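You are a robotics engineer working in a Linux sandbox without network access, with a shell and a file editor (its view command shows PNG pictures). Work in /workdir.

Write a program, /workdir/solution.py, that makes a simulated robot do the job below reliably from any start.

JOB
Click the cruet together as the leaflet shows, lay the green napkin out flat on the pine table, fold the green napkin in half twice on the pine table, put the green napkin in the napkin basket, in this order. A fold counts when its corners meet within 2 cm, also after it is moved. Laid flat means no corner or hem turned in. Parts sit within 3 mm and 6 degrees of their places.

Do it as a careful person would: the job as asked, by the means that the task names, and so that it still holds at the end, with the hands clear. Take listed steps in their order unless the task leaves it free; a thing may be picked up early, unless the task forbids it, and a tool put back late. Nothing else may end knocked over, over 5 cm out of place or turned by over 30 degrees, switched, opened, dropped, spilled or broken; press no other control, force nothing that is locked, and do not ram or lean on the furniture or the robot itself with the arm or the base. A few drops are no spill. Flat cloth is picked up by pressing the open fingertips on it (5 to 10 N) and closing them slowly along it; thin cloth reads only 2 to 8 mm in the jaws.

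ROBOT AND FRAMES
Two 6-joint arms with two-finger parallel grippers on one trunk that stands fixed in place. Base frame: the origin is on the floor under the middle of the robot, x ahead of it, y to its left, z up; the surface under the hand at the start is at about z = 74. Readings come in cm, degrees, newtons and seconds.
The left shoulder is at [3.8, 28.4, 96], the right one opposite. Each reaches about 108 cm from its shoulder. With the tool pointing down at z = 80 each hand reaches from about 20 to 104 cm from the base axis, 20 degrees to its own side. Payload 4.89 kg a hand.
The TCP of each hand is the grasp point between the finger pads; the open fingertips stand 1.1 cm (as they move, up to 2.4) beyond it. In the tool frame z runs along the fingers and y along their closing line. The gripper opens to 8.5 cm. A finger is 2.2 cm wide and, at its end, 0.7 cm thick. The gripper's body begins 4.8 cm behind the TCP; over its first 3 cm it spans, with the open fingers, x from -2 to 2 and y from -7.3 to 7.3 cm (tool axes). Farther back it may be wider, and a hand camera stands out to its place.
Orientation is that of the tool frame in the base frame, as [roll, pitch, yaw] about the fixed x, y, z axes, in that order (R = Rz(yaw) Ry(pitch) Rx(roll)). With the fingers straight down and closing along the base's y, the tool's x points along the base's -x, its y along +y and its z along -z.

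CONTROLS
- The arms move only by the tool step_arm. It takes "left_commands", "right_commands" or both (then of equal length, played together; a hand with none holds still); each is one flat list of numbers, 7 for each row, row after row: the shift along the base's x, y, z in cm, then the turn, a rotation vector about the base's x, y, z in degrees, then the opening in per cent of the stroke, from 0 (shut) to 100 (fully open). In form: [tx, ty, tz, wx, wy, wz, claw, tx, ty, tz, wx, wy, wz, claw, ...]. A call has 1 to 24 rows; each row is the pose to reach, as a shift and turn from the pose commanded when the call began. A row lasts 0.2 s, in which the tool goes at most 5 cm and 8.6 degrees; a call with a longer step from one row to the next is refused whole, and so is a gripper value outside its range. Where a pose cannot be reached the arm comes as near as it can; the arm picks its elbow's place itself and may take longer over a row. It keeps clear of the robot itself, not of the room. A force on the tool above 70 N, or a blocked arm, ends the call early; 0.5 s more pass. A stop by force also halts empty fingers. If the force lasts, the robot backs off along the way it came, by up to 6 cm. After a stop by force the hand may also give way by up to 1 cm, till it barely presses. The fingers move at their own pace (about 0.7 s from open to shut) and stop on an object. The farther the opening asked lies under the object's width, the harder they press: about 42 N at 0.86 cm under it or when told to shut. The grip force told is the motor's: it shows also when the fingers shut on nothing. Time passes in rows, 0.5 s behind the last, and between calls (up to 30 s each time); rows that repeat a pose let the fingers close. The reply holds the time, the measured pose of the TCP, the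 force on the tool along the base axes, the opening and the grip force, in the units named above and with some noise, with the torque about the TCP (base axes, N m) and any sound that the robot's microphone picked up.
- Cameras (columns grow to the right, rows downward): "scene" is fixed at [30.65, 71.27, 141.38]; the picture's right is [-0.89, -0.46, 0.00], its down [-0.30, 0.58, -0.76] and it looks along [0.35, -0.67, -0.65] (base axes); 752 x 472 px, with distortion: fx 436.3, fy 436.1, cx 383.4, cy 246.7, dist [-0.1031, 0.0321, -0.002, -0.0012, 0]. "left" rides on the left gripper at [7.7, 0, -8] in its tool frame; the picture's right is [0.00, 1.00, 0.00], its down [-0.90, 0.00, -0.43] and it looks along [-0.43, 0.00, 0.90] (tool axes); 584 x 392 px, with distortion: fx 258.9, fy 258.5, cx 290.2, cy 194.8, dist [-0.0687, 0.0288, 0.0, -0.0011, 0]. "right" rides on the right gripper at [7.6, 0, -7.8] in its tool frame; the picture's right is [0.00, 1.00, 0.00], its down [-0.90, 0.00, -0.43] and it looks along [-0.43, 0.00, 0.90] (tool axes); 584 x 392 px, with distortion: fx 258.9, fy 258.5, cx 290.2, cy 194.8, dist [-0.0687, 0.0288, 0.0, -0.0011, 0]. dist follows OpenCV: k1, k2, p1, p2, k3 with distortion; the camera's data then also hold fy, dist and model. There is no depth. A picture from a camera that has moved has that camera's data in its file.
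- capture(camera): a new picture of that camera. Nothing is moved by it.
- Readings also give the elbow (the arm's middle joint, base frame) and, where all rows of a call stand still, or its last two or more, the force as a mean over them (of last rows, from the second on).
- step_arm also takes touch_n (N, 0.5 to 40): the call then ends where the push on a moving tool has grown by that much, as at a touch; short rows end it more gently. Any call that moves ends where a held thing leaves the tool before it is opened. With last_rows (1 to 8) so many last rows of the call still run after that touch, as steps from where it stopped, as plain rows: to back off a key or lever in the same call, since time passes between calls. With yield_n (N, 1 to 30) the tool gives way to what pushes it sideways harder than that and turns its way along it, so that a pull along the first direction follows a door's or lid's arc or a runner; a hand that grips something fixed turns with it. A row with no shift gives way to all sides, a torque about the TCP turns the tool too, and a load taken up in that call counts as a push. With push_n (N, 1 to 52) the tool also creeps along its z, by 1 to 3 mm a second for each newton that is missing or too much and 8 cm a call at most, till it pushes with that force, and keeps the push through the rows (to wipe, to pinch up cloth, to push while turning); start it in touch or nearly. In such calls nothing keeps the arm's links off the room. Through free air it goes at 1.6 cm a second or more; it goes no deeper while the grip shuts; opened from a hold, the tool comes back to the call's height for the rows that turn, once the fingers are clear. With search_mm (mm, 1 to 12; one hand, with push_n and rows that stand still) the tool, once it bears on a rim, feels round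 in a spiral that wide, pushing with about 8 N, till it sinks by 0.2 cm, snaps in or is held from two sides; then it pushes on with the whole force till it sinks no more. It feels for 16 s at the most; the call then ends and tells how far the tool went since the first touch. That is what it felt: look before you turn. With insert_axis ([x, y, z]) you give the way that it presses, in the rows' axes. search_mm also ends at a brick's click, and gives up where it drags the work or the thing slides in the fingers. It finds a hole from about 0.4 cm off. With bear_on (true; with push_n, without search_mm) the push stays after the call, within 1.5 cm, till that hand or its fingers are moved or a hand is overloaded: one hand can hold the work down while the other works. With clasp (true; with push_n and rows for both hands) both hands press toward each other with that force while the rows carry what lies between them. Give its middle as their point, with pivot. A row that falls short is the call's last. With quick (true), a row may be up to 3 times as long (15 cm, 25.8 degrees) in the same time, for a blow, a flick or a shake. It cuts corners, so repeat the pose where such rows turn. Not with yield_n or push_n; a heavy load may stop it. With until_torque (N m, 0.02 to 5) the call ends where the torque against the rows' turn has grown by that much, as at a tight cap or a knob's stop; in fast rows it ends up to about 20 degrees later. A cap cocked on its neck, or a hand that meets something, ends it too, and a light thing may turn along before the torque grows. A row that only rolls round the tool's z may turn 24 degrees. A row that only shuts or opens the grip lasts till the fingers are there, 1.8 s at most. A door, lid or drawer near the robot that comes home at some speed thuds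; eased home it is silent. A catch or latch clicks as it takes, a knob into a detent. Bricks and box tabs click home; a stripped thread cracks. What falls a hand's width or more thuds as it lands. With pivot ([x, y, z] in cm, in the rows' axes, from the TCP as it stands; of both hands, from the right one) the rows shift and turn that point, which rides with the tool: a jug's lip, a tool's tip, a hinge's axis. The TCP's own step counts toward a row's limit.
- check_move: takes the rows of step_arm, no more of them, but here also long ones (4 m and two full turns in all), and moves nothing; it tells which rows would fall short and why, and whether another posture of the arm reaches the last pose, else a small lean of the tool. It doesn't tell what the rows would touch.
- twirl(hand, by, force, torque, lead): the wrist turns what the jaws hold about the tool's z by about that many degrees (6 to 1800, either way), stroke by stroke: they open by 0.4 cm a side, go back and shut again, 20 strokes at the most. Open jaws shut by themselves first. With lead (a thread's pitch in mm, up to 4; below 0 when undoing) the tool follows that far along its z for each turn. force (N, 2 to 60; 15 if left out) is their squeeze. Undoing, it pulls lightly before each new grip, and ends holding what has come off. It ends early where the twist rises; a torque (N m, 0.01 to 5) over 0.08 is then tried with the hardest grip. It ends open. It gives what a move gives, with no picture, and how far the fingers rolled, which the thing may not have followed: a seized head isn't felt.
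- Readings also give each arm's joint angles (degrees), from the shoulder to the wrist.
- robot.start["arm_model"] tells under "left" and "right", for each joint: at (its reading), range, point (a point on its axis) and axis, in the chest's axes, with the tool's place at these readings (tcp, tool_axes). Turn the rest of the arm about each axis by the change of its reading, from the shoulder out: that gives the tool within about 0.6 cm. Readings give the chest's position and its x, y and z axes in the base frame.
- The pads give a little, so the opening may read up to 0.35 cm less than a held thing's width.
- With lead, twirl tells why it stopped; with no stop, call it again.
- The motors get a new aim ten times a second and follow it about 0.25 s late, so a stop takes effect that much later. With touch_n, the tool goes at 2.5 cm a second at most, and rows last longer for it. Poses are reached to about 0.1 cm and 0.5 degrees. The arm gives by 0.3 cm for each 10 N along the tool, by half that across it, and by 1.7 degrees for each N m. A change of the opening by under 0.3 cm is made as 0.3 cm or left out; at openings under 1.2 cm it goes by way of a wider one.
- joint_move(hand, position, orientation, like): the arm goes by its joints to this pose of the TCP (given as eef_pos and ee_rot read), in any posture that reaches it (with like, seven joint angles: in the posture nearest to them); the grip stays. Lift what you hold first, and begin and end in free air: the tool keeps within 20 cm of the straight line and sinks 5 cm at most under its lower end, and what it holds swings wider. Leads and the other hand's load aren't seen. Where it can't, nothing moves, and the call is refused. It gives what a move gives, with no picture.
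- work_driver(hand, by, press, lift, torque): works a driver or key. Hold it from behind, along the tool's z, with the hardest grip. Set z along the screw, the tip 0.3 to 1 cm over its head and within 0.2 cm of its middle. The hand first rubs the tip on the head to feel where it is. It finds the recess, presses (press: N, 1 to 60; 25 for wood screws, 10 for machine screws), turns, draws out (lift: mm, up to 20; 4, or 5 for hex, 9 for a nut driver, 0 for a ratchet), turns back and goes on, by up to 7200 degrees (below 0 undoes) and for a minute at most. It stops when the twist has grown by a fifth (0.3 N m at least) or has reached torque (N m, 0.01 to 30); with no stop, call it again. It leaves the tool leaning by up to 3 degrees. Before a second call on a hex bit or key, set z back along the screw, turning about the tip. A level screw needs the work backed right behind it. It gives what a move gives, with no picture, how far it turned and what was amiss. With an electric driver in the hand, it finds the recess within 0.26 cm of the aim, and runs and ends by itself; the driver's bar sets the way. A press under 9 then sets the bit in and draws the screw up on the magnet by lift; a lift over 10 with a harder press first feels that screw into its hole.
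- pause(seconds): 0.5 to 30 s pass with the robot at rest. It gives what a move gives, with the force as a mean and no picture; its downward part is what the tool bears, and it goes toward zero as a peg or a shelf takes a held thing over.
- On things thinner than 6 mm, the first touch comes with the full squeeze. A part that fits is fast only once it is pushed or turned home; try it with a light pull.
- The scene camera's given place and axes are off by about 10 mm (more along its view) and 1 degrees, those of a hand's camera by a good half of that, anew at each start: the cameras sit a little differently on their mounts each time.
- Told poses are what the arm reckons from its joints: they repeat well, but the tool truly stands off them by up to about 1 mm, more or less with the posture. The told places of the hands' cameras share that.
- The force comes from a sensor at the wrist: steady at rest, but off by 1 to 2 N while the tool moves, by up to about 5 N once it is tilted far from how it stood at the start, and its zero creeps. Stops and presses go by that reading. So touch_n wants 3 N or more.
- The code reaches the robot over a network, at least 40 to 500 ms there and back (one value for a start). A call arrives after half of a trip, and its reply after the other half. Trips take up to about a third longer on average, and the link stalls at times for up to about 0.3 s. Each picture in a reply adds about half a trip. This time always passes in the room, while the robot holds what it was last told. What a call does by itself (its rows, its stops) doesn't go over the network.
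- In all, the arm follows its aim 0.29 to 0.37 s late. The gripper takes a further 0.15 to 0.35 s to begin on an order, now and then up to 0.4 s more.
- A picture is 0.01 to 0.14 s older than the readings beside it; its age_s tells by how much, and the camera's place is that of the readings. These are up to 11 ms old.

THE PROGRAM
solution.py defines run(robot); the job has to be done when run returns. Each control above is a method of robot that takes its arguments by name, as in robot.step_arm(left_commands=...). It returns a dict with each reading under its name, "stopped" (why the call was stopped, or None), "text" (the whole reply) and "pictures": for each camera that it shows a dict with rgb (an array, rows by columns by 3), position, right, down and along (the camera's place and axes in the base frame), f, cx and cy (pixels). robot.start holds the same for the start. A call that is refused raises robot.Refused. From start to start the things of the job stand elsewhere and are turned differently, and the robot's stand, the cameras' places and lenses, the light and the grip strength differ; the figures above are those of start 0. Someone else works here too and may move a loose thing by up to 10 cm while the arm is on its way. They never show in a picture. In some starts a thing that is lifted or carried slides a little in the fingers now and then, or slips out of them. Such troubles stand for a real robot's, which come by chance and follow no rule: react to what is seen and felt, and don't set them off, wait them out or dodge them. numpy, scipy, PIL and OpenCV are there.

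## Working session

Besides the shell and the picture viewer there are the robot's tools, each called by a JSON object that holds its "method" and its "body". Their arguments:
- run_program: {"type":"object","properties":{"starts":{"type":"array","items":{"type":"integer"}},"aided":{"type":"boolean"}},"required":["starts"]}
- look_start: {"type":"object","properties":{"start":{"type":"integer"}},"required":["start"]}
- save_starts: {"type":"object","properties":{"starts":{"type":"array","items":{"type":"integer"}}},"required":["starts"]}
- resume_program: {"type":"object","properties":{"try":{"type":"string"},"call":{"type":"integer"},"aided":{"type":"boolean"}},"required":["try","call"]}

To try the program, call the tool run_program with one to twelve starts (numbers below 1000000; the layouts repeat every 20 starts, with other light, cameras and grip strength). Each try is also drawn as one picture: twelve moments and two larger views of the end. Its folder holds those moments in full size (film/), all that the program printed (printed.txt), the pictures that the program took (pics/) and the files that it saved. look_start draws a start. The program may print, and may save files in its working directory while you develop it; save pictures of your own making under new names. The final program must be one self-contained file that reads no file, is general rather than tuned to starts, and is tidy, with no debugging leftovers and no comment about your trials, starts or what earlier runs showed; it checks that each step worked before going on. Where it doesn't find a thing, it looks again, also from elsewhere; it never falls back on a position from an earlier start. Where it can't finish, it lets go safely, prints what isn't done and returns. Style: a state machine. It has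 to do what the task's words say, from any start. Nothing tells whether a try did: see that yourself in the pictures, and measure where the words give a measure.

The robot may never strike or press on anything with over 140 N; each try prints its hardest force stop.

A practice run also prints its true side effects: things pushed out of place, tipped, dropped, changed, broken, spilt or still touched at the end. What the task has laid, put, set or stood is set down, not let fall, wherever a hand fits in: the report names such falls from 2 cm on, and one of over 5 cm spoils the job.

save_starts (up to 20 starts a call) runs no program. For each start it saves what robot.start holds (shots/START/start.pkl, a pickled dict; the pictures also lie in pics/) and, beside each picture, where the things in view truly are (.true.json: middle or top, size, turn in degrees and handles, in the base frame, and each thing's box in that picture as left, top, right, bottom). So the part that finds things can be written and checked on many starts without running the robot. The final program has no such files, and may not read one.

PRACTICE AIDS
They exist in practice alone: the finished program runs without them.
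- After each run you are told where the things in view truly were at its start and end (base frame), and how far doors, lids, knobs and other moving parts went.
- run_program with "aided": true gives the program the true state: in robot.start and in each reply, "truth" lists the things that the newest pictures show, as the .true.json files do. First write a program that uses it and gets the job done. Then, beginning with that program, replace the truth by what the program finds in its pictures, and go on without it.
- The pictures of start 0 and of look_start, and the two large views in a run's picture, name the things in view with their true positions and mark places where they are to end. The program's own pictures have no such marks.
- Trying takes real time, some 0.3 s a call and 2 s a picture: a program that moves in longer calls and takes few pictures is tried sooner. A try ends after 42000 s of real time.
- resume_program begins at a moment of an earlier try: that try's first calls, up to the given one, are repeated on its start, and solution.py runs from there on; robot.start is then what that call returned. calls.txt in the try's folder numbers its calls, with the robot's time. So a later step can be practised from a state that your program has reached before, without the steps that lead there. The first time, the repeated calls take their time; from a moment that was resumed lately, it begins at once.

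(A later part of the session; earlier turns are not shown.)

```bash
cd /workdir && cat src/70_napkin.py src/90_main.py
```

```text
# ---------------------------------------------------------------- spreading and folding the napkin

AHEAD = np.array([1.0, 0.0])
LEFT = np.array([0.0, 1.0])


class Napkin:
    """Works on the napkin in the lane between the basket and the tray."""

    def __init__(self, rig, edge, basket, tray):
        self.rig, self.hands = rig, Hands(rig)
        self.edge, self.basket, self.tray = edge, basket, tray
        self.chance = np.random.default_rng(0)

    def lane(self, depth):
        """The middle of the lane, so far from the table's edge."""
        left = min(post[0][1] for post in self.basket.posts())
        right = max(post[0][1] for post in self.tray.posts())
        return np.array([self.edge + depth, max((left + right) / 2, left - 22)])

    def room(self, pose, opening):
        return clearance(pose.pos, yaw_of(pose.rot), opening, self.basket.posts() + self.tray.posts())

    def see(self, target=None, z=TABLE + 0.2):
        """Look at the napkin with both hands, from further places where a part of it is hidden."""
        rig, views = self.rig, []
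        target = self.lane(23) if target is None else target
        for shift, spread, distance in ((7, 12, 46), (-2, 20, 46), (12, 9, 48)):
            rig.travel({h: within_reach(h, camera_pose(at(target + [shift, spread * SIDE[h]], TABLE), distance, 0, 3))
                        ._replace(opening=WIDE) for h in HANDS})
            views += [rig.look(h) for h in HANDS]
            patch = green_patch(views, Sheet(target, 50, 0.4), self.edge)
            if len(patch):
                self.outline = Outline(views, patch.mean(0), self.edge, z)
                if self.outline.whole:
                    self.basket, self.tray = (find_box(views, box, self.edge, box.centre, 12) or box
                                              for box in (self.basket, self.tray))
                    report(self)  # DEV
                    return self.outline
        raise Trouble('the napkin is not to be found')

    def in_lane(self):
        points = self.outline.points
        return self.basket.gap(points).min() > -0.5 and self.tray.gap(points).min() > -0.5

    # -- laying flat

    def hem_grips(self):
        """Pinches at both ends of the longest stretch of hem in view, at true corners if there are any,
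        and whether the napkin is to be laid away from the robot (1) or toward it (-1)."""
        outline = self.outline
        count, step = len(outline.points), outline.STEP
        corner = outline.cornerness()
        ends = sorted({*np.flatnonzero(corner), *range(0, count, 6)})
        hem, bends = (np.cumsum(np.tile(values, 2)) for values in (outline.hemlike * step, corner))
        luck = self.chance.uniform(0, 2, count)
        choices = []
        for i, j in product(ends, ends):
            last = i + (j - i) % count
            chord, arc = norm(outline.points[i] - outline.points[j]), (last - i) * step
            if chord > 17 and arc < 36:
                score = 0.5 * (hem[last] - hem[i]) + 0.5 * chord - 1.5 * max(arc - SIZE, 0) + luck[i] + luck[j]
                score -= max(arc - 24, 0) * (1 - min(corner[i], corner[j]))
                score += 8 * (corner[i] + corner[j]) - 12 * (bends[last - 14] - bends[i + 14])
                choices += [(score + 1.5 * sense, sense, i, j) for sense in (1, -1)]
        for score, sense, i, j in sorted(choices, reverse=True)[:300]:
            # The cloth has to trail on the side of the pinches on which it lies, or its hem doubles back.
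            pinches = self.hem_pinches([outline.grip_at(j, -1), outline.grip_at(i, 1)][::sense])
            if pinches:
                log('GRIPS', score, corner[i], corner[j], [(p.point - self.lane(0)).round(1).tolist() + [round(p.yaw)] for p in pinches.values()])  # DEV
                return pinches, sense
        return None

    def hem_pinches(self, grips):
        """The pinches for the left and right hand's grips (place and way along the hem), or None if they don't fit."""
        line = grips[0][0] - grips[1][0]
        turn = wrap(bearing(line) - 90)
        twists = [wrap(bearing(-SIDE[h] * way) - bearing(line)) for h, (_, way) in zip(HANDS, grips)]
        if abs(turn) > 105 or norm(line) < 13.4 or max(np.abs(twists)) > 70:
            return None
        pinches = {h: Pinch(np.maximum(point, [self.edge + 1.4 + 2 * abs(way[0]), -np.inf]), turn + twist,
                            still=way * np.clip((norm(line) - 14.5) / 4, 0, 1))
                   for h, (point, way), twist in zip(HANDS, grips, twists)}
        poses = pinch_poses(pinches, TABLE).values()
        fits = all(self.room(pose, pose.opening) > 0.3 and -pose.rot[2, 2] > np.cos(np.radians(25)) for pose in poses)
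        return pinches if fits and hand_gap(*poses) > 0.3 else None

    def stations(self, *places):
        """Stations for the held line across the lane, given by their distance from the table's edge and their height."""
        return [(self.lane(depth), height, 90) for depth, height in places]

    def lay_out(self, pinches, sense):
        """Hang the napkin from its hem and draw it over the table's edge or along the table, which smooths it."""
        hands = self.hands
        log('LAY', 0, 'B' if sense > 0 else 'E', (3.3, 4.6), 1)  # DEV
        if not hands.take(pinches):
            return
        if sense > 0:
            hang, draw = ((-3, 33), (-3, 15)), ((22, 15), (29, 4), (35, 1))
        else:
            hang, draw = ((41, 33), (42, 30)), ((40, 25), (27, 11), (14, 3), (3.5, 1))
        rise = [(hands.centre, 4, hands.angle), ((hands.centre + self.lane(18)) / 2, 24, hands.angle), (self.lane(18), 33, 90)]
        if (hands.lead(rise, speed=18) and hands.stretch(SIZE - 3)
                and hands.lead(self.stations(*hang), speed=16, hold=2) and hands.lead(self.stations(*draw), speed=12)):
            report(self, 'held')  # DEV
            hands.unpinch()
        else:
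            self.trail()

    def trail(self):
        """Lay down in the lane whatever the hands still hold."""
        rig, hands = self.rig, self.hands
        held = hands.holding()
        log('TRAIL', held)  # DEV
        free = [h for h in hands.hands if h not in held]
        if free:
            rig.move({h: [Pose(rig.pos(h) + [0, 5 * SIDE[h], 5], None, 3.0)] for h in free})
            rig.park(*free)
        if held:
            hands.find_line()
            angle = 90 if hands.half else hands.angle
            hands.lead([(hands.centre, max(hands.height, 30), hands.angle), (self.lane(11), 32, angle)], speed=18)
            if hands.holding():
                hands.lead([(self.lane(12), 24, angle), (self.lane(30), 3, angle), (self.lane(35), 1, angle)], speed=14)
            hands.let_go(held, 3.0)

    def shake_out(self):
        """Lift the napkin by its top layer so that its folds fall open, and lay it in the lane."""
        outline = self.outline
        places = outline.sheet.xy[::6, ::6][outline.depth[::6, ::6] > min(3, 0.7 * outline.depth.max())]
        places = places[(np.abs(self.basket.gap(places)) > 5) & (np.abs(self.tray.gap(places)) > 3.5)
                        & (places[:, 0] > self.edge + 2)]
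        if not len(places):
            raise Trouble('the napkin lies where no hand can pinch it')
        point = places[self.chance.integers(len(places))]
        floor = TABLE + 0.5 * (self.basket.gap(point) < 0 or self.tray.gap(point) < 0)
        if self.hands.take({self.nearer_hand(point): Pinch(point, 0.0)}, 6, floor):
            self.trail()

    def nearer_hand(self, point):
        return 'left' if point[1] > 0 else 'right'

    def smooth(self, corner):
        """Hold the napkin down in its middle and stroke it from there out over one of its corners."""
        rig, hands, square = self.rig, self.hands, self.outline.fit(SIZE, SIZE)
        way = unit(square[corner] - square.mean(0))
        stroker, holder = HANDS if way[1] > 0 else HANDS[::-1]
        places = {stroker: square[corner] - 8 * way, holder: square.mean(0) - 3 * way}
        tips = {h: Pinch(place, 0.0, 0.0) for h, place in places.items()}
        end = reaching(stroker, at(square[corner] + way, TABLE + 0.45), 0.0, level=True)
        if self.room(end, 0.0) < 0.3 or hands.come_over(tips, TABLE):
            return
        rig.move({h: [pose] for h, pose in pinch_poses(tips, TABLE + 0.9).items()}, speed=5, hold=1)
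        rig.go(holder, hold=5, push_n=8)
        rig.shift(stroker, -0.45 * UP, speed=2.5, touch_n=8)
        rig.move({stroker: [end]}, speed=2.5, touch_n=10)
        hands.rise(HANDS)

    # -- folding

    def fold_once(self):
        """Lift the napkin by its middle line and lay the hanging halves down together, along the lane."""
        hands, corners = self.hands, self.outline.fit(SIZE, SIZE)
        middles = sorted((self.outline.nearest((corners[k] + corners[k - 1]) / 2) for k in range(4)), key=lambda p: -p[1])
        ends = middles[0], middles[-1]
        line = unit(ends[0] - ends[1])
        if not hands.take({h: Pinch(end - 1.5 * SIDE[h] * line, bearing(line) - 180, 5.0) for h, end in zip(HANDS, ends)}):
            return
        middle = self.lane(17.5) - 2 * LEFT
        if hands.lead([(hands.centre, 17, hands.angle), (middle + 12 * LEFT, 17, 180)], speed=12, hold=2) and report(self, 'hanging') and hands.lead(
                [(middle + 12 * LEFT, 14, 180), (middle - 5 * LEFT, 1.5, 180), (middle - 11 * LEFT, 1, 180)], speed=10):
            hands.let_go(HANDS, onward=-VAR['on1'] * LEFT)
        else:
            self.trail()

    def cross_pinches(self, middle, way, width, **options):
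        """Pinches that close along `way`, just inside both sides of a band of that width."""
        return {h: Pinch(middle + SIDE[h] * (width / 2 - 1.5) * across(way), bearing(way) - 90 * SIDE[h], **options) for h in HANDS}

    def fold_again(self):
        """Gather both layers across the middle of the strip, lift it there and draw it over the table's edge."""
        hands, strip = self.hands, self.outline.fit(SIZE, SIZE / 2)
        way = heading(wrap(bearing(strip[1] - strip[0]), 180))
        span, force, height, lean, onward = VAR['f2']
        if not hands.take(self.cross_pinches(strip.mean(0), way, self.outline.extent[1], span=span), force):
            return
        report(self, 'gathered')  # DEV
        if (hands.lead([(hands.centre, 15, hands.angle), *self.stations((-3.5, 15), (-3.5, 5))], speed=12, hold=2) and report(self, 'hanging')
                and hands.lead(self.stations((3, 3.5), (14, 2.5))) and hands.lead(self.stations((19, height)), -lean * AHEAD, speed=8)):
            report(self, 'laid')  # DEV
            hands.let_go(HANDS, 2.5, onward * AHEAD)
        else:
            self.trail()

    def stow(self):
        """Take the folded napkin at its crease and draw it over the rim into the basket."""
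        hands, square = self.hands, self.outline.fit(SIZE / 2, SIZE / 2)
        crease = max(((square[k] + square[k - 1]) / 2 for k in range(4)), key=lambda point: point[0])
        way = unit(crease - square.mean(0))
        outer, span, tilt, height, onward = VAR['stow']
        width = np.ptp(self.outline.points[np.abs((self.outline.points - square.mean(0)) @ way) < 4] @ across(way))
        if not hands.take(self.cross_pinches(self.outline.nearest(crease) + (outer - span / 2) * way, way, width,
                                             span=span, tilt=-tilt * way), 6, TABLE + 0.6):
            return
        report(self, 'gathered')  # DEV
        angle = 90 + wrap(self.basket.yaw, 90)
        way, centre = heading(angle - 90), self.basket.centre
        if not hands.lead([(hands.centre - 4 * way, 8, hands.angle), (hands.centre - 6 * way, 22, hands.angle), (centre - 6 * way, 22, angle)], speed=12, hold=2):
            return self.trail()
        report(self, 'hanging')  # DEV
        if hands.lead([(centre + depth * way, level, angle) for depth, level in ((-13, 22), (-13, 13), (-6, 7), (2, 5), (6, height))], speed=8):
            report(self, 'laid')  # DEV
            hands.let_go(HANDS, 2.0, onward * way)
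        else:
            self.trail()


def report(n, tag=None):  # DEV
    if tag and TRUTH: n.rig.note(n.rig.robot.capture(camera='scene')); log('   pic', n.rig.robot._n, 'scene')  # DEV
    if tag in VAR.get('shots', ()): [n.rig.look(h) for h in HANDS]  # DEV
    t = TRUTH.get('green napkin')  # DEV
    if t:  # DEV
        c = np.array(t['own_corners']); d = sorted(round(norm(p - q), 1) for p, q in combinations(c, 2))  # DEV
        log('NAP', tag or 'seen', (c - at(n.lane(0), TABLE)).round(1), 'top', round(t.get('top_z', 0) - 74, 1), 'open', t.get('lies_open'), 'd', d, 'lane', n.lane(0))  # DEV
    return True  # DEV
VAR = dict(n=0, rel=1, drag='A', geo=(3.2, 4.5), on1=0, f2=(5, 7, 1.1, 0, 0), stow=(1, 5, 8, 1.8, 0))  # DEV


# ---------------------------------------------------------------- the job

class Job:
    """The state machine: each state does one step, checks it and returns the next state."""

    def __init__(self, robot):
        self.rig = Rig(robot)
        self.done = 0
        self.tries = Counter()

    def attempt(self, what, limit):
        self.tries[what] += 1
        if self.tries[what] > limit:
            raise Trouble(f'{what} failed {limit} times')

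    def survey(self):
        self.attempt('finding the things', 4)
        rig, turn = self.rig, self.tries['finding the things'] - 1
        ahead, spread = ((60, 26), (68, 20), (54, 36), (72, 34))[turn]
        rig.travel({h: within_reach(h, camera_pose([ahead, spread * SIDE[h] - 12, TABLE], 46, 0, 25.5 - 5 * turn))
                    ._replace(opening=WIDE) for h in HANDS})
        self.views = {}
        for hand in HANDS:
            rig.wood[hand] = np.zeros(3)
            view = rig.look(hand)
            rig.wood[hand] = wood_tone(view)
            view.tone -= np.float32(rig.wood[hand])
            self.views[hand] = [view]
        views, sheet = [views[0] for views in self.views.values()], Sheet((65, -10), 60, 0.4)
        edge = find_table_edge(views)
        self.patch = [] if edge is None else green_patch(views, sheet, edge + 1)
        return self.calibrate if len(self.patch) * sheet.step ** 2 > 40 else self.survey

    def calibrate(self):
        rig, target = self.rig, at(self.patch.mean(0), TABLE + 1)
        for hand, other in (HANDS, HANDS[::-1]):
            if rig.mount[hand].any():
                self.views[hand][0].remount(rig.mount[hand])
                continue
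            rig.park(other)
            for yaw, pitch, distance, aside in ((0, 25, 30, 16), (60, 25, 28, -10), (60, -5, 28, 0),
                                                (0, 25, 28, -16), (-60, 25, 28, 10), (-60, -5, 28, 0)):
                self.views[hand].append(rig.view(hand, target + aside * down(yaw)[:, 1], distance, yaw, pitch))
            mount = find_mount(self.views[hand])
            if mount is None:
                return self.survey
            rig.mount[hand] = mount
        __import__('pickle').dump((rig.mount, rig.wood), open('cal.pkl', 'wb'))  # DEV
        return self.find_things

    def find_things(self):
        views = [views[0] for views in self.views.values()]
        self.edge = find_table_edge(views)
        if self.edge is None:
            return self.survey
        middle = (self.edge + 25, -10)
        self.basket, tray = (find_box(views, box, self.edge, middle, 55) for box in (BASKET, TRAY))
        stand = find_disc(views, self.edge, middle, 55)
        if self.basket is None or tray is None or stand is None:
            return self.survey
        self.rig.park('left')
        self.cruet = Cruet(self.rig, self.edge, tray, stand)
        self.cruet.see_parts()
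        return self.make_room

    def make_room(self):
        """The stand is set up beside the tray, so that the napkin can be spread without touching it."""
        if self.cruet.stand_is_aside():
            if SKIP: return self.begin_napkin  # DEV
            return self.fetch_part
        self.attempt('moving the stand', 6)
        self.cruet.carry_stand(self.patch)
        return self.make_room

    def fetch_part(self):
        cruet = self.cruet
        self.part = part = PARTS[len(cruet.seated)]
        self.attempt(f'seating the {part.name}', 6)
        if part not in cruet.places:
            cruet.see_parts(wide=self.tries[f'seating the {part.name}'] > 2)
        if part in cruet.places and cruet.pick(part):
            return self.seat_part
        cruet.places.pop(part, None)
        return self.fetch_part

    def seat_part(self):
        cruet, part = self.cruet, self.part
        if not cruet.bring(part):
            cruet.let_go(part)
            return self.fetch_part
        self.snapped, place = cruet.seat(part)
        if part.snaps and not self.snapped:
            self.snapped = cruet.press(part, place)
        return self.check_part

    def check_part(self):
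        cruet, part = self.cruet, self.part
        if not cruet.sits(part):
            return self.fetch_part
        if part.snaps and not self.snapped:
            self.attempt(f'pressing the {part.name} home', 2)
            self.snapped = cruet.press(part, cruet.sockets[part.socket])
            return self.check_part
        cruet.seated.append(part)
        if len(cruet.seated) < len(PARTS):
            return self.fetch_part
        return self.begin_napkin

    def begin_napkin(self):
        self.done = 1
        self.napkin = Napkin(self.rig, self.edge, self.basket, self.cruet.tray)
        self.areas, self.smoothed = [], 0
        self.napkin.see()
        return self.check_flat

    def check_flat(self):
        self.done, napkin = 1, self.napkin
        flaws = napkin.outline.flaws() if napkin.in_lane() else None
        if flaws is not None and SKIP and (len(self.areas) >= 5 or self.rig.reply['time'] > SKIP - 170): flaws = []  # DEV
        if flaws is None or (flaws and self.smoothed > 2):
            return self.lay_out
        if not flaws:
            self.done = 2
            return self.fold_once
        self.smoothed += 1
        napkin.smooth(flaws[self.smoothed % len(flaws)])
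        napkin.see()
        return self.check_flat

    def lay_out(self):
        self.attempt('laying the napkin flat', 20)
        napkin = self.napkin
        self.areas.append(napkin.outline.area / SIZE ** 2)
        stuck = len(self.areas) > 3 and max(self.areas[-3:]) < min(0.65, max(self.areas[:-3]) + 0.03)
        grips = napkin.hem_grips() if napkin.in_lane() and not stuck else None
        if grips is None:
            return self.shake_out
        napkin.lay_out(*grips)
        self.smoothed = 0
        napkin.see()
        return self.check_flat

    def shake_out(self):
        self.attempt('shaking the napkin out', 8)
        self.done, self.areas = 1, []
        self.napkin.shake_out()
        self.napkin.see()
        return self.check_flat

    def fold_once(self):
        self.attempt('folding the napkin', 6)
        self.napkin.fold_once()
        if not self.napkin.see().is_folded(SIZE, SIZE / 2):
            return self.check_flat
        self.done = 3
        return self.fold_again

    def fold_again(self):
        self.attempt('folding the napkin again', 8)
        self.napkin.fold_again()
        outline = self.napkin.see(z=TABLE + 0.5)
        if outline.is_folded(SIZE / 2, SIZE / 2) or (SKIP and outline.area < 330):
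            self.done = 4
            return self.stow
        return self.fold_again if outline.is_folded(SIZE, SIZE / 2) else self.shake_out

    def stow(self):
        self.attempt('putting the napkin in the basket', 6)
        napkin = self.napkin
        napkin.stow()
        outline = napkin.see(napkin.basket.centre + [4, -4], TABLE + 1.0)
        if SKIP: outline.is_folded(SIZE / 2, SIZE / 2); return None  # DEV
        if not outline.is_folded(SIZE / 2, SIZE / 2):
            return self.shake_out
        if napkin.basket.gap(outline.points).max() > 0:
            return self.stow if napkin.in_lane() else self.shake_out
        self.done = 5
        return None


STEPS = ('click the cruet together', 'lay the napkin flat', 'fold it once', 'fold it again', 'put it in the basket')


SKIP = 0  # DEV
def run(robot):
    job = Job(robot)
    state = job.survey
    try:
        while state:
            log('STATE', state.__name__)  # DEV
            if SKIP and job.rig.reply['time'] > SKIP: break  # DEV
            state = state()
    except (Trouble, robot.Refused) as trouble:
        print('Stopped:', trouble)
    job.rig.park(*HANDS)
    left = STEPS[job.done:]
    print('Not done: ' + '; '.join(left) if left else 'All done.')
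```

```bash
cd /workdir && cat src/xs.py src/x24.py src/xl.py src/x19.py src/50_cloth_vision.py
```

```text
SKIP=900
def setup(robot):
    job=Job(robot); r=job.rig
    r.mount={'left':np.array([-0.2445,-0.2058,-0.003,0.0193,0.0121,-0.1297]),'right':np.array([0.3969,-0.0023,0.0179,0.041,0.545,-0.418])}
    r.wood={'left':np.array([5.485,5.3375,5.024]),'right':np.array([5.561,5.493,5.170])}
    __import__('pickle').dump((r.mount,r.wood),open('cal.pkl','wb'))
    job.napkin=Napkin(r,36.5,BASKET._replace(centre=np.array([51.3,32.2]),yaw=0.),TRAY._replace(centre=np.array([53,-34.85]),yaw=7.))
    return job
def run(robot):
    import traceback
    try: trial(setup(robot))
    except Exception: log(traceback.format_exc()); print('ERR')
def tc(): return np.array(TRUTH['green napkin']['own_corners'])
def tq(r,tag): log('  TQ',tag,*[(h[0],r.reply[h+'_torque'],r.reply[h+'_ee_rot']) for h in HANDS])
def staged(n,pinches,force,stages):
    r=n.rig; hands=n.hands; hands.pinches=pinches; before=tc()
    hands.come_over(pinches,TABLE); r.move({h:[p] for h,p in pinch_poses(pinches,TABLE+.9).items()},speed=5,hold=2); tq(r,'free')
    r.move({h:[Pose()] for h in HANDS},hold=7,push_n=force); tq(r,'pressed')
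    for o in stages:
        r.move({h:[Pose(opening=o)] for h in HANDS},jaw_speed=3.0,push_n=force); tq(r,o)
        r.look('left'); log('  MOVED',(tc()-before)[:,:2])
    r.move({h:[Pose(opening=0.)] for h in HANDS}); r.move({h:[Pose(r.pos(h)+.8*UP)] for h in HANDS},speed=5,hold=2)
    report(n,'gathered'); hands.find_line(); d=tc()-before; log('  MOVED',d[:,:2]); return d
def twophase(n,pinches,force,gather,rise,diag=True):
    r=n.rig; hands=n.hands; hands.pinches=pinches; before=tc()
    def mv():
        if diag: r.look('left'); log('  MOVED',(tc()-before)[:,:2])
    hands.come_over(pinches,TABLE); r.move({h:[p] for h,p in pinch_poses(pinches,TABLE+.6).items()},speed=5,hold=1)
    r.move({h:[Pose()] for h in HANDS},hold=6,push_n=force)
    r.move({h:[Pose(opening=p.span-gather)] for h,p in pinches.items()},jaw_speed=2.5,push_n=force); mv()
    z=np.mean([(r.pos(h)+tips_offset(r.aim[h].rot,r.width(h)))[2] for h in HANDS]); log('Z',z); z+=rise
    span=pinches['left'].span-gather
    def poses(o): return pinch_poses({h:p._replace(span=o) for h,p in pinches.items()},z)
    r.move({h:[poses(o)[h] for o in (span,span,span-.8,span-1.6,2.0)] for h in HANDS},jaw_speed=4.0); mv()
    r.move({h:[poses(.55)[h]] for h in HANDS},jaw_speed=4.0,hold=1)
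    r.move({h:[Pose(opening=0.)] for h in HANDS}); r.move({h:[Pose(r.pos(h)+.8*UP)] for h in HANDS},speed=5,hold=2)
    report(n,'gathered'); hands.find_line(); d=tc()-before; log('  MOVED',d[:,:2]); return d
def tipz(r,h): return (r.pos(h)+tips_offset(r.aim[h].rot,r.width(h)))[2]
def gather3(n,pinches,force,upto,rise):
    r=n.rig; hands=n.hands; hands.pinches=pinches; before=tc()
    def mv(): r.look('right'); log('  MOVED',(tc()-before)[:,:2])
    hands.come_over(pinches,TABLE); r.move({h:[p] for h,p in pinch_poses(pinches,TABLE+.6).items()},speed=5,hold=1)
    r.move({h:[Pose()] for h in HANDS},hold=6,push_n=force)
    r.move({h:[Pose(opening=upto)] for h,p in pinches.items()},jaw_speed=2.5,push_n=force); mv()
    r.move({h:[Pose(r.pos(h)+rise*UP)] for h in HANDS},hold=1); mv()
    r.move({h:[Pose(opening=1.0)] for h in HANDS},jaw_speed=3.0,hold=1)
    r.move({h:[Pose(opening=0.)] for h in HANDS}); r.move({h:[Pose(r.pos(h)+.5*UP)] for h in HANDS},speed=5,hold=2)
    report(n,'gathered'); hands.find_line(); d=tc()-before; log('  MOVED',d[:,:2]); return d
def flap_pose(hands,h,way,along,height,lean,opening):
    arm=hands.half*heading(hands.angle); yaw=hands.angle+hands.turns[h]
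    return reaching(h,at(hands.centre+SIDE[h]*arm+along*way,TABLE+height),yaw,lean*way+lean_apart(h,2*arm,yaw),opening,level=True)
def trial(job):
    n=job.napkin; r=n.rig; hands=n.hands
    VAR.update(shots=('gathered','laid','bent','released','regripped'))
    n.see(); strip=n.outline.fit(SIZE,SIZE/2); way=heading(wrap(bearing(strip[1]-strip[0]),180))
    mid=strip.mean(0); mid+=way*((tc().mean(0)[:2]-mid)@way)
    d=gather3(n,n.cross_pinches(mid-.35*across(way),way,n.outline.extent[1]+.7,span=6.0),10,2.2,.45)
    if np.abs(d[:,0]).min()<0.8 or len(hands.hands)<2: return
    hands.lead([(hands.centre,14,hands.angle),*n.stations((-3.5,14),(-3.5,5))],speed=14,hold=1); report(n,'hanging')
    hands.lead(n.stations((3,3.5),(13,2.0),(18,0.75)),speed=10); report(n,'laid')
    r.move({h:[flap_pose(hands,h,AHEAD,-.3,1.2,32,0.0)] for h in HANDS},hold=1); report(n,'bent')
    r.move({h:[flap_pose(hands,h,AHEAD,.2,1.6,32,1.5),flap_pose(hands,h,AHEAD,0,1.5,0,4.5)] for h in HANDS},jaw_speed=4,hold=1); report(n,'released'); hands.rise(HANDS)
    n.see(z=TABLE+.5).is_folded(15,15)
    r.travel({h:flap_pose(hands,h,AHEAD,.4,8,0,5.5) for h in HANDS},hold=0)
    r.move({h:[flap_pose(hands,h,AHEAD,.4,.95,0,5.5)] for h in HANDS},speed=8,hold=1)
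    r.move({h:[flap_pose(hands,h,AHEAD,a,.9,0,o) for a,o in ((.4,4),(.2,2.5),(0,1.0))] for h in HANDS},jaw_speed=3,hold=1); r.move({h:[Pose(opening=0.0)] for h in HANDS},hold=1)
    r.move({h:[Pose(r.pos(h)+.5*UP)] for h in HANDS},speed=5,hold=2)
    report(n,'regripped'); hands.find_line()
    if len(hands.hands)<2: return
    angle=90+wrap(n.basket.yaw,90); way,centre=heading(angle-90),n.basket.centre
    hands.lead([(hands.centre-1*way,7,hands.angle),(hands.centre-5*way,18,hands.angle),(centre-13*way,18,angle),(centre-13*way,14.5,angle)],speed=14,hold=1); report(n,'hanging')
    hands.lead([(centre+d*way,l,angle) for d,l in ((-9,10),(-4,6.5),(2,4.5),(5,1.6))],speed=8); report(n,'laid')
    hands.let_go(HANDS,2.0,2.0*way)
    n.see(n.basket.centre+[4,-4],TABLE+1).is_folded(15,15)
LAY={(87.5, -20.5, -4): 0, (87.5, -35.5, 134): 1, (82.5, -30.5, -163): 2, (77.5, -20.5, 118): 3, (72.5, -30.5, 33): 4, (77.5, -20.5, 92): 5, (82.5, -25.5, -32): 6, (72.5, -30.5, 107): 7, (92.5, -35.5, -114): 8, (77.5, -35.5, -48): 9, (72.5, -35.5, 63): 10, (72.5, -30.5, -113): 11, (82.5, -25.5, 72): 12, (82.5, -25.5, 90): 13, (77.5, -20.5, -20): 14, (77.5, -25.5, -65): 15, (92.5, -30.5, 60): 16, (82.5, -20.5, -87): 17, (82.5, -15.5, 7): 18, (92.5, -25.5, 46): 19}
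def layout(): return LAY[(*TRUTH['pine table']['top'][:2],round(_yaw0))]
_begin=Job.begin_napkin; _cal=Job.calibrate
def calibrate(self):
    global _yaw0; _yaw0=TRUTH['cruet stand']['yaw']; return _cal(self)
def begin_napkin(self):
    VAR.update(variant(layout())); log('VAR',VAR); return _begin(self)
Job.begin_napkin=begin_napkin; Job.calibrate=calibrate
_run=run
def run(robot):
    try: _run(robot)
    except Exception as e:
        import traceback; log(traceback.format_exc()); print('ERR',repr(e)[:200])
SKIP=900
def run(robot):
    import traceback
    job=Job(robot); r=job.rig
    r.mount={'left':np.array([-0.2445,-0.2058,-0.003,0.0193,0.0121,-0.1297]),'right':np.array([0.3969,-0.0023,0.0179,0.041,0.545,-0.418])}
    r.wood={'left':np.array([5.485,5.3375,5.024]),'right':np.array([5.561,5.493,5.170])}
    __import__('pickle').dump((r.mount,r.wood),open('cal.pkl','wb'))
    n=job.napkin=Napkin(r,36.5,BASKET._replace(centre=np.array([51.8,32.65]),yaw=0.),TRAY._replace(centre=np.array([53,-34.85]),yaw=7.))
    VAR.update(shots=('gathered','hanging','laid'),on1=2,f2=(5,7,1.2,0,0),stow=(1,4.5,6,1.8,1.5))
    try:
        n.see(); log(n.outline.flaws()); log('STATE fold_once'); n.fold_once(); n.see().is_folded(30,15)
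        log('STATE fold_again'); n.fold_again(); n.see(z=TABLE+.5).is_folded(15,15)
        log('STATE stow'); n.stow(); n.see(n.basket.centre+[4,-4],TABLE+1).is_folded(15,15)
    except Exception: log(traceback.format_exc()); print('ERR')


# ---------------------------------------------------------------- seeing the napkin

SIZE = 30.0


def greenness(tone):
    return tone[..., 1] - 0.15 - np.maximum(tone[..., 0], tone[..., 2] - 0.48)


def disc(radius):
    return cv2.getStructuringElement(cv2.MORPH_ELLIPSE, (2 * int(round(radius)) + 1,) * 2)


def morph(mask, operation, radius):
    return cv2.morphologyEx(mask.astype(np.uint8), operation, disc(radius)) > 0


def largest(mask):
    labels, count = ndimage.label(mask)
    return labels == 1 + np.argmax(np.bincount(labels.ravel())[1:]) if count else mask > 0


def green_patch(views, sheet, edge):
    """The places on the table that the napkin roughly covers."""
    green = blur(greenness(mean_tone(views, sheet.points(TABLE + 0.5))), 0.8) > 0.08
    return sheet.xy[largest(morph(green & in_reach(sheet.xy, edge, 48), cv2.MORPH_CLOSE, 1.5 / sheet.step))]


def local_mean(image, weights, sigma, spare=1e-9):
    small = lambda layer: cv2.resize(np.float32(layer), None, fx=0.25, fy=0.25, interpolation=cv2.INTER_AREA)
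    mean = blur(small(image * weights), sigma / 4) / (blur(small(weights), sigma / 4) + spare)
    return cv2.resize(mean, image.shape[::-1])


class Outline:
    """The napkin's outline on a level, as points at even steps, anticlockwise."""

    STEP = 0.25

    def __init__(self, views, centre, edge, z=TABLE + 0.2):
        self.views = views
        self.sheet = sheet = Sheet(centre, 30, 0.125)
        cells = 1 / sheet.step
        samples = [view.sample(sheet.points(z)) for view in views]
        green = sum(seen & (blur(greenness(tone), 1.2) > 0.08) for tone, seen in samples)
        green = largest(morph((green > 0) & in_reach(sheet.xy, edge, 48), cv2.MORPH_CLOSE, 1.5 * cells))
        near = ndimage.binary_fill_holes(morph(green, cv2.MORPH_DILATE, 1.3 * cells)) & (sheet.xy[..., 0] > edge)
        core = morph(near, cv2.MORPH_ERODE, 2.3 * cells)
        cloth, known, weave = near.copy(), ~near, 0j * near
        for tone, seen in samples:
            if not (seen & core).any():
                continue
            cool = blur(tone[..., 1:].mean(-1) - tone[..., 0], 1.0)
            cool -= local_mean(cool, seen & ~near & (np.abs(cool) < 0.16) & (tone[..., 1] > -1.2), 4 * cells, 0.01)
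            cloth &= ~seen | (cool > 0.38 * local_mean(cool, seen & core, 2 * cells))
            known |= seen
            bend = blur(tone[..., 0], 0.5 * cells)
            for _ in range(2):
                bend = np.gradient(bend, axis=0) + 1j * np.gradient(bend, axis=1)
            weave += morph(seen, cv2.MORPH_ERODE, cells) * bend ** 2 / (np.abs(bend) + 1e-6)
        cloth = morph(morph(cloth & known, cv2.MORPH_OPEN, 0.15 * cells), cv2.MORPH_CLOSE, 0.9 * cells)
        self.mask = ndimage.binary_fill_holes(largest(cloth))
        self.area = self.mask.sum() * sheet.step ** 2
        self.whole = self.area > 40 and not (morph(self.mask, cv2.MORPH_DILATE, 2) & ~known).any()
        if self.area > 40:
            self._trace(weave * morph(self.mask, cv2.MORPH_ERODE, 0.8 * cells))

    def _trace(self, weave):
        sheet = self.sheet
        self.depth = ndimage.distance_transform_edt(self.mask) * sheet.step
        rim = cv2.findContours(self.mask.astype(np.uint8), cv2.RETR_EXTERNAL, cv2.CHAIN_APPROX_NONE)[0][0]
        rim = ndimage.gaussian_filter1d(sheet.place(rim[:, 0, ::-1]) @ [1, 1j], 1.5, mode='wrap')
        way = np.r_[0, np.cumsum(np.abs(np.roll(rim, -1) - rim))]
        rim = np.interp(np.arange(0, way[-1], self.STEP), way, np.r_[rim, rim[0]])
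        self.points = np.column_stack([rim.real, rim.imag])

        def ahead(length):
            return np.roll(rim, -int(length / self.STEP))

        self.turn = np.angle((ahead(2.5) - ahead(0.5)) / (ahead(-0.5) - ahead(-2.5)), deg=True)
        tangent = np.exp(1j * np.angle(ahead(1.25) - ahead(-1.25)))
        inside = rim + 1.5j * tangent
        parts = [sheet.read(blur(part, 1.1 / sheet.step), np.column_stack([inside.real, inside.imag]))
                 for part in (weave.real, weave.imag, np.abs(weave))]
        self.hemlike = np.clip(((parts[0] + 1j * parts[1]) / tangent ** 4).real / (0.7 * parts[2] + 1e-6), -1, 1)

    def fit(self, length, width):
        """The corners of a rectangle of that size laid on the outline, anticlockwise from a long side."""
        rim = self.points @ [1, 1j]
        chords = np.roll(rim, -16) - rim
        axis = np.exp(0.25j * np.angle((chords ** 4).sum()))
        if np.ptp((rim / axis).real) < np.ptp((rim / axis).imag):
            axis *= 1j
        local, along = rim / axis, chords / axis
        sides = [np.median((local / out).real[(along / out).imag > 0.7 * np.abs(along)]) for out in (1, 1j, -1, -1j)]
        middle = (sides[0] - sides[2] + 1j * (sides[1] - sides[3])) / 2
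        self.extent = np.array([sides[0] + sides[2], sides[1] + sides[3]])
        corners = axis * (middle + np.array([-1 - 1j, 1 - 1j, 1 + 1j, -1 + 1j]).view(float).reshape(4, 2) @ [length / 2, 0.5j * width])
        return np.column_stack([corners.real, corners.imag])

    def corners(self, length, width):
        """The points that stand out farthest toward that rectangle's corners."""
        ideal = self.fit(length, width)
        outward = [unit(ideal[k] - ideal[k - 1]) + unit(ideal[k] - ideal[k - 3]) for k in range(4)]
        return self.points[np.argmax(self.points @ np.transpose(outward), axis=0)]

    def nearest(self, point):
        return self.points[np.argmin(np.linalg.norm(self.points - point, axis=1))]

    def cornerness(self):
        """At the outline's sharp bends, how much they look like the napkin's own corners; elsewhere 0."""
        legs = ndimage.uniform_filter1d(self.hemlike, 10, mode='wrap')
        woven = np.minimum(np.roll(legs, 10), np.roll(legs, -10)).clip(0, 1)
        turn = ndimage.gaussian_filter1d(self.turn, 2, mode='wrap')
        peaks = turn == ndimage.maximum_filter1d(turn, 17, mode='wrap')
        return peaks * ((turn - 35) / 40).clip(0, 1) * (0.3 + 0.7 * woven)

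    def grip_at(self, index, sense):
        """Where to pinch next to a point of the outline, and the way from there along the hem."""
        start, first, last = (self.points[(index + sense * steps) % len(self.points)] for steps in (0, 4, 24))
        way = unit(last - first)
        inward = sense * across(way)
        for along, inside in sorted(product((3.3, 3.9, 4.5, 5.1), (1.2, 1.7, 2.2, 2.8)), key=sum):
            point = start + along * way + ((first - start) @ inward + inside) * inward
            if self.sheet.read(self.depth, np.array([point - 2.3 * way, point + 2.3 * way])).min() > 0.6:
                break
        return point, way

    def agreement(self, point, radius, z):
        """How alike two pictures show the cloth round a point, if it lies at that height."""
        sheet = Sheet(point, radius, 0.1)
        (first, seen), (second, also_seen) = (view.sample(sheet.points(z)) for view in self.views[-2:])
        patch = seen & also_seen & (np.linalg.norm(sheet.xy - point, axis=-1) < radius)
        return np.corrcoef(blur(first[..., 0], 2)[patch], blur(second[..., 0], 2)[patch])[0, 1] if patch.sum() > 100 else 1.0

    def flaws(self):
        """For a napkin that is nearly flat, its corners that are blunt, drawn in or curled up; otherwise None."""
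        points = self.corners(SIZE, SIZE)
        sides = np.linalg.norm(points - np.roll(points, 1, axis=0), axis=1)
        off = np.linalg.norm(points - self.fit(*self.extent.clip(SIZE - 1.2, SIZE)), axis=1)
        log('FLAT?', round(self.area / 900, 3), self.extent, 'sides', sides, 'off', off)  # DEV
        if self.area < 0.89 * SIZE ** 2 or self.extent.min() < SIZE - 2.2 or sides.min() < SIZE - 5:
            return None
        middle = points.mean(0)
        level = max(TABLE + np.arange(-0.3, 0.8, 0.1), key=lambda z: self.agreement(middle, 6, z))
        lying = np.array([self.agreement(point + 1.3 * unit(middle - point), 1.3, level + 0.05) for point in points])
        log('LYING', lying, level)  # DEV
        short = np.minimum(sides, np.roll(sides, -1)) < SIZE - 2.4
        return list(np.flatnonzero((lying < 0.85) | (off > np.where(short, 0.8, 1.2))))

    def is_folded(self, length, width):
        """Whether it fills a rectangle of about that size and stands out nowhere."""
        ideal = self.fit(length, width)
        along = unit(ideal[1] - ideal[0])
        bounds = np.ptp(self.points @ np.array([along, across(along)]).T, axis=0)
        filled = self.area / bounds.prod()
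        log('FOLDED?', self.extent, bounds, filled)  # DEV
        return filled > 0.8 and (bounds < [length + 1.6, width + 1.6]).all() and (bounds > [length - 4, width - 4]).all()
```

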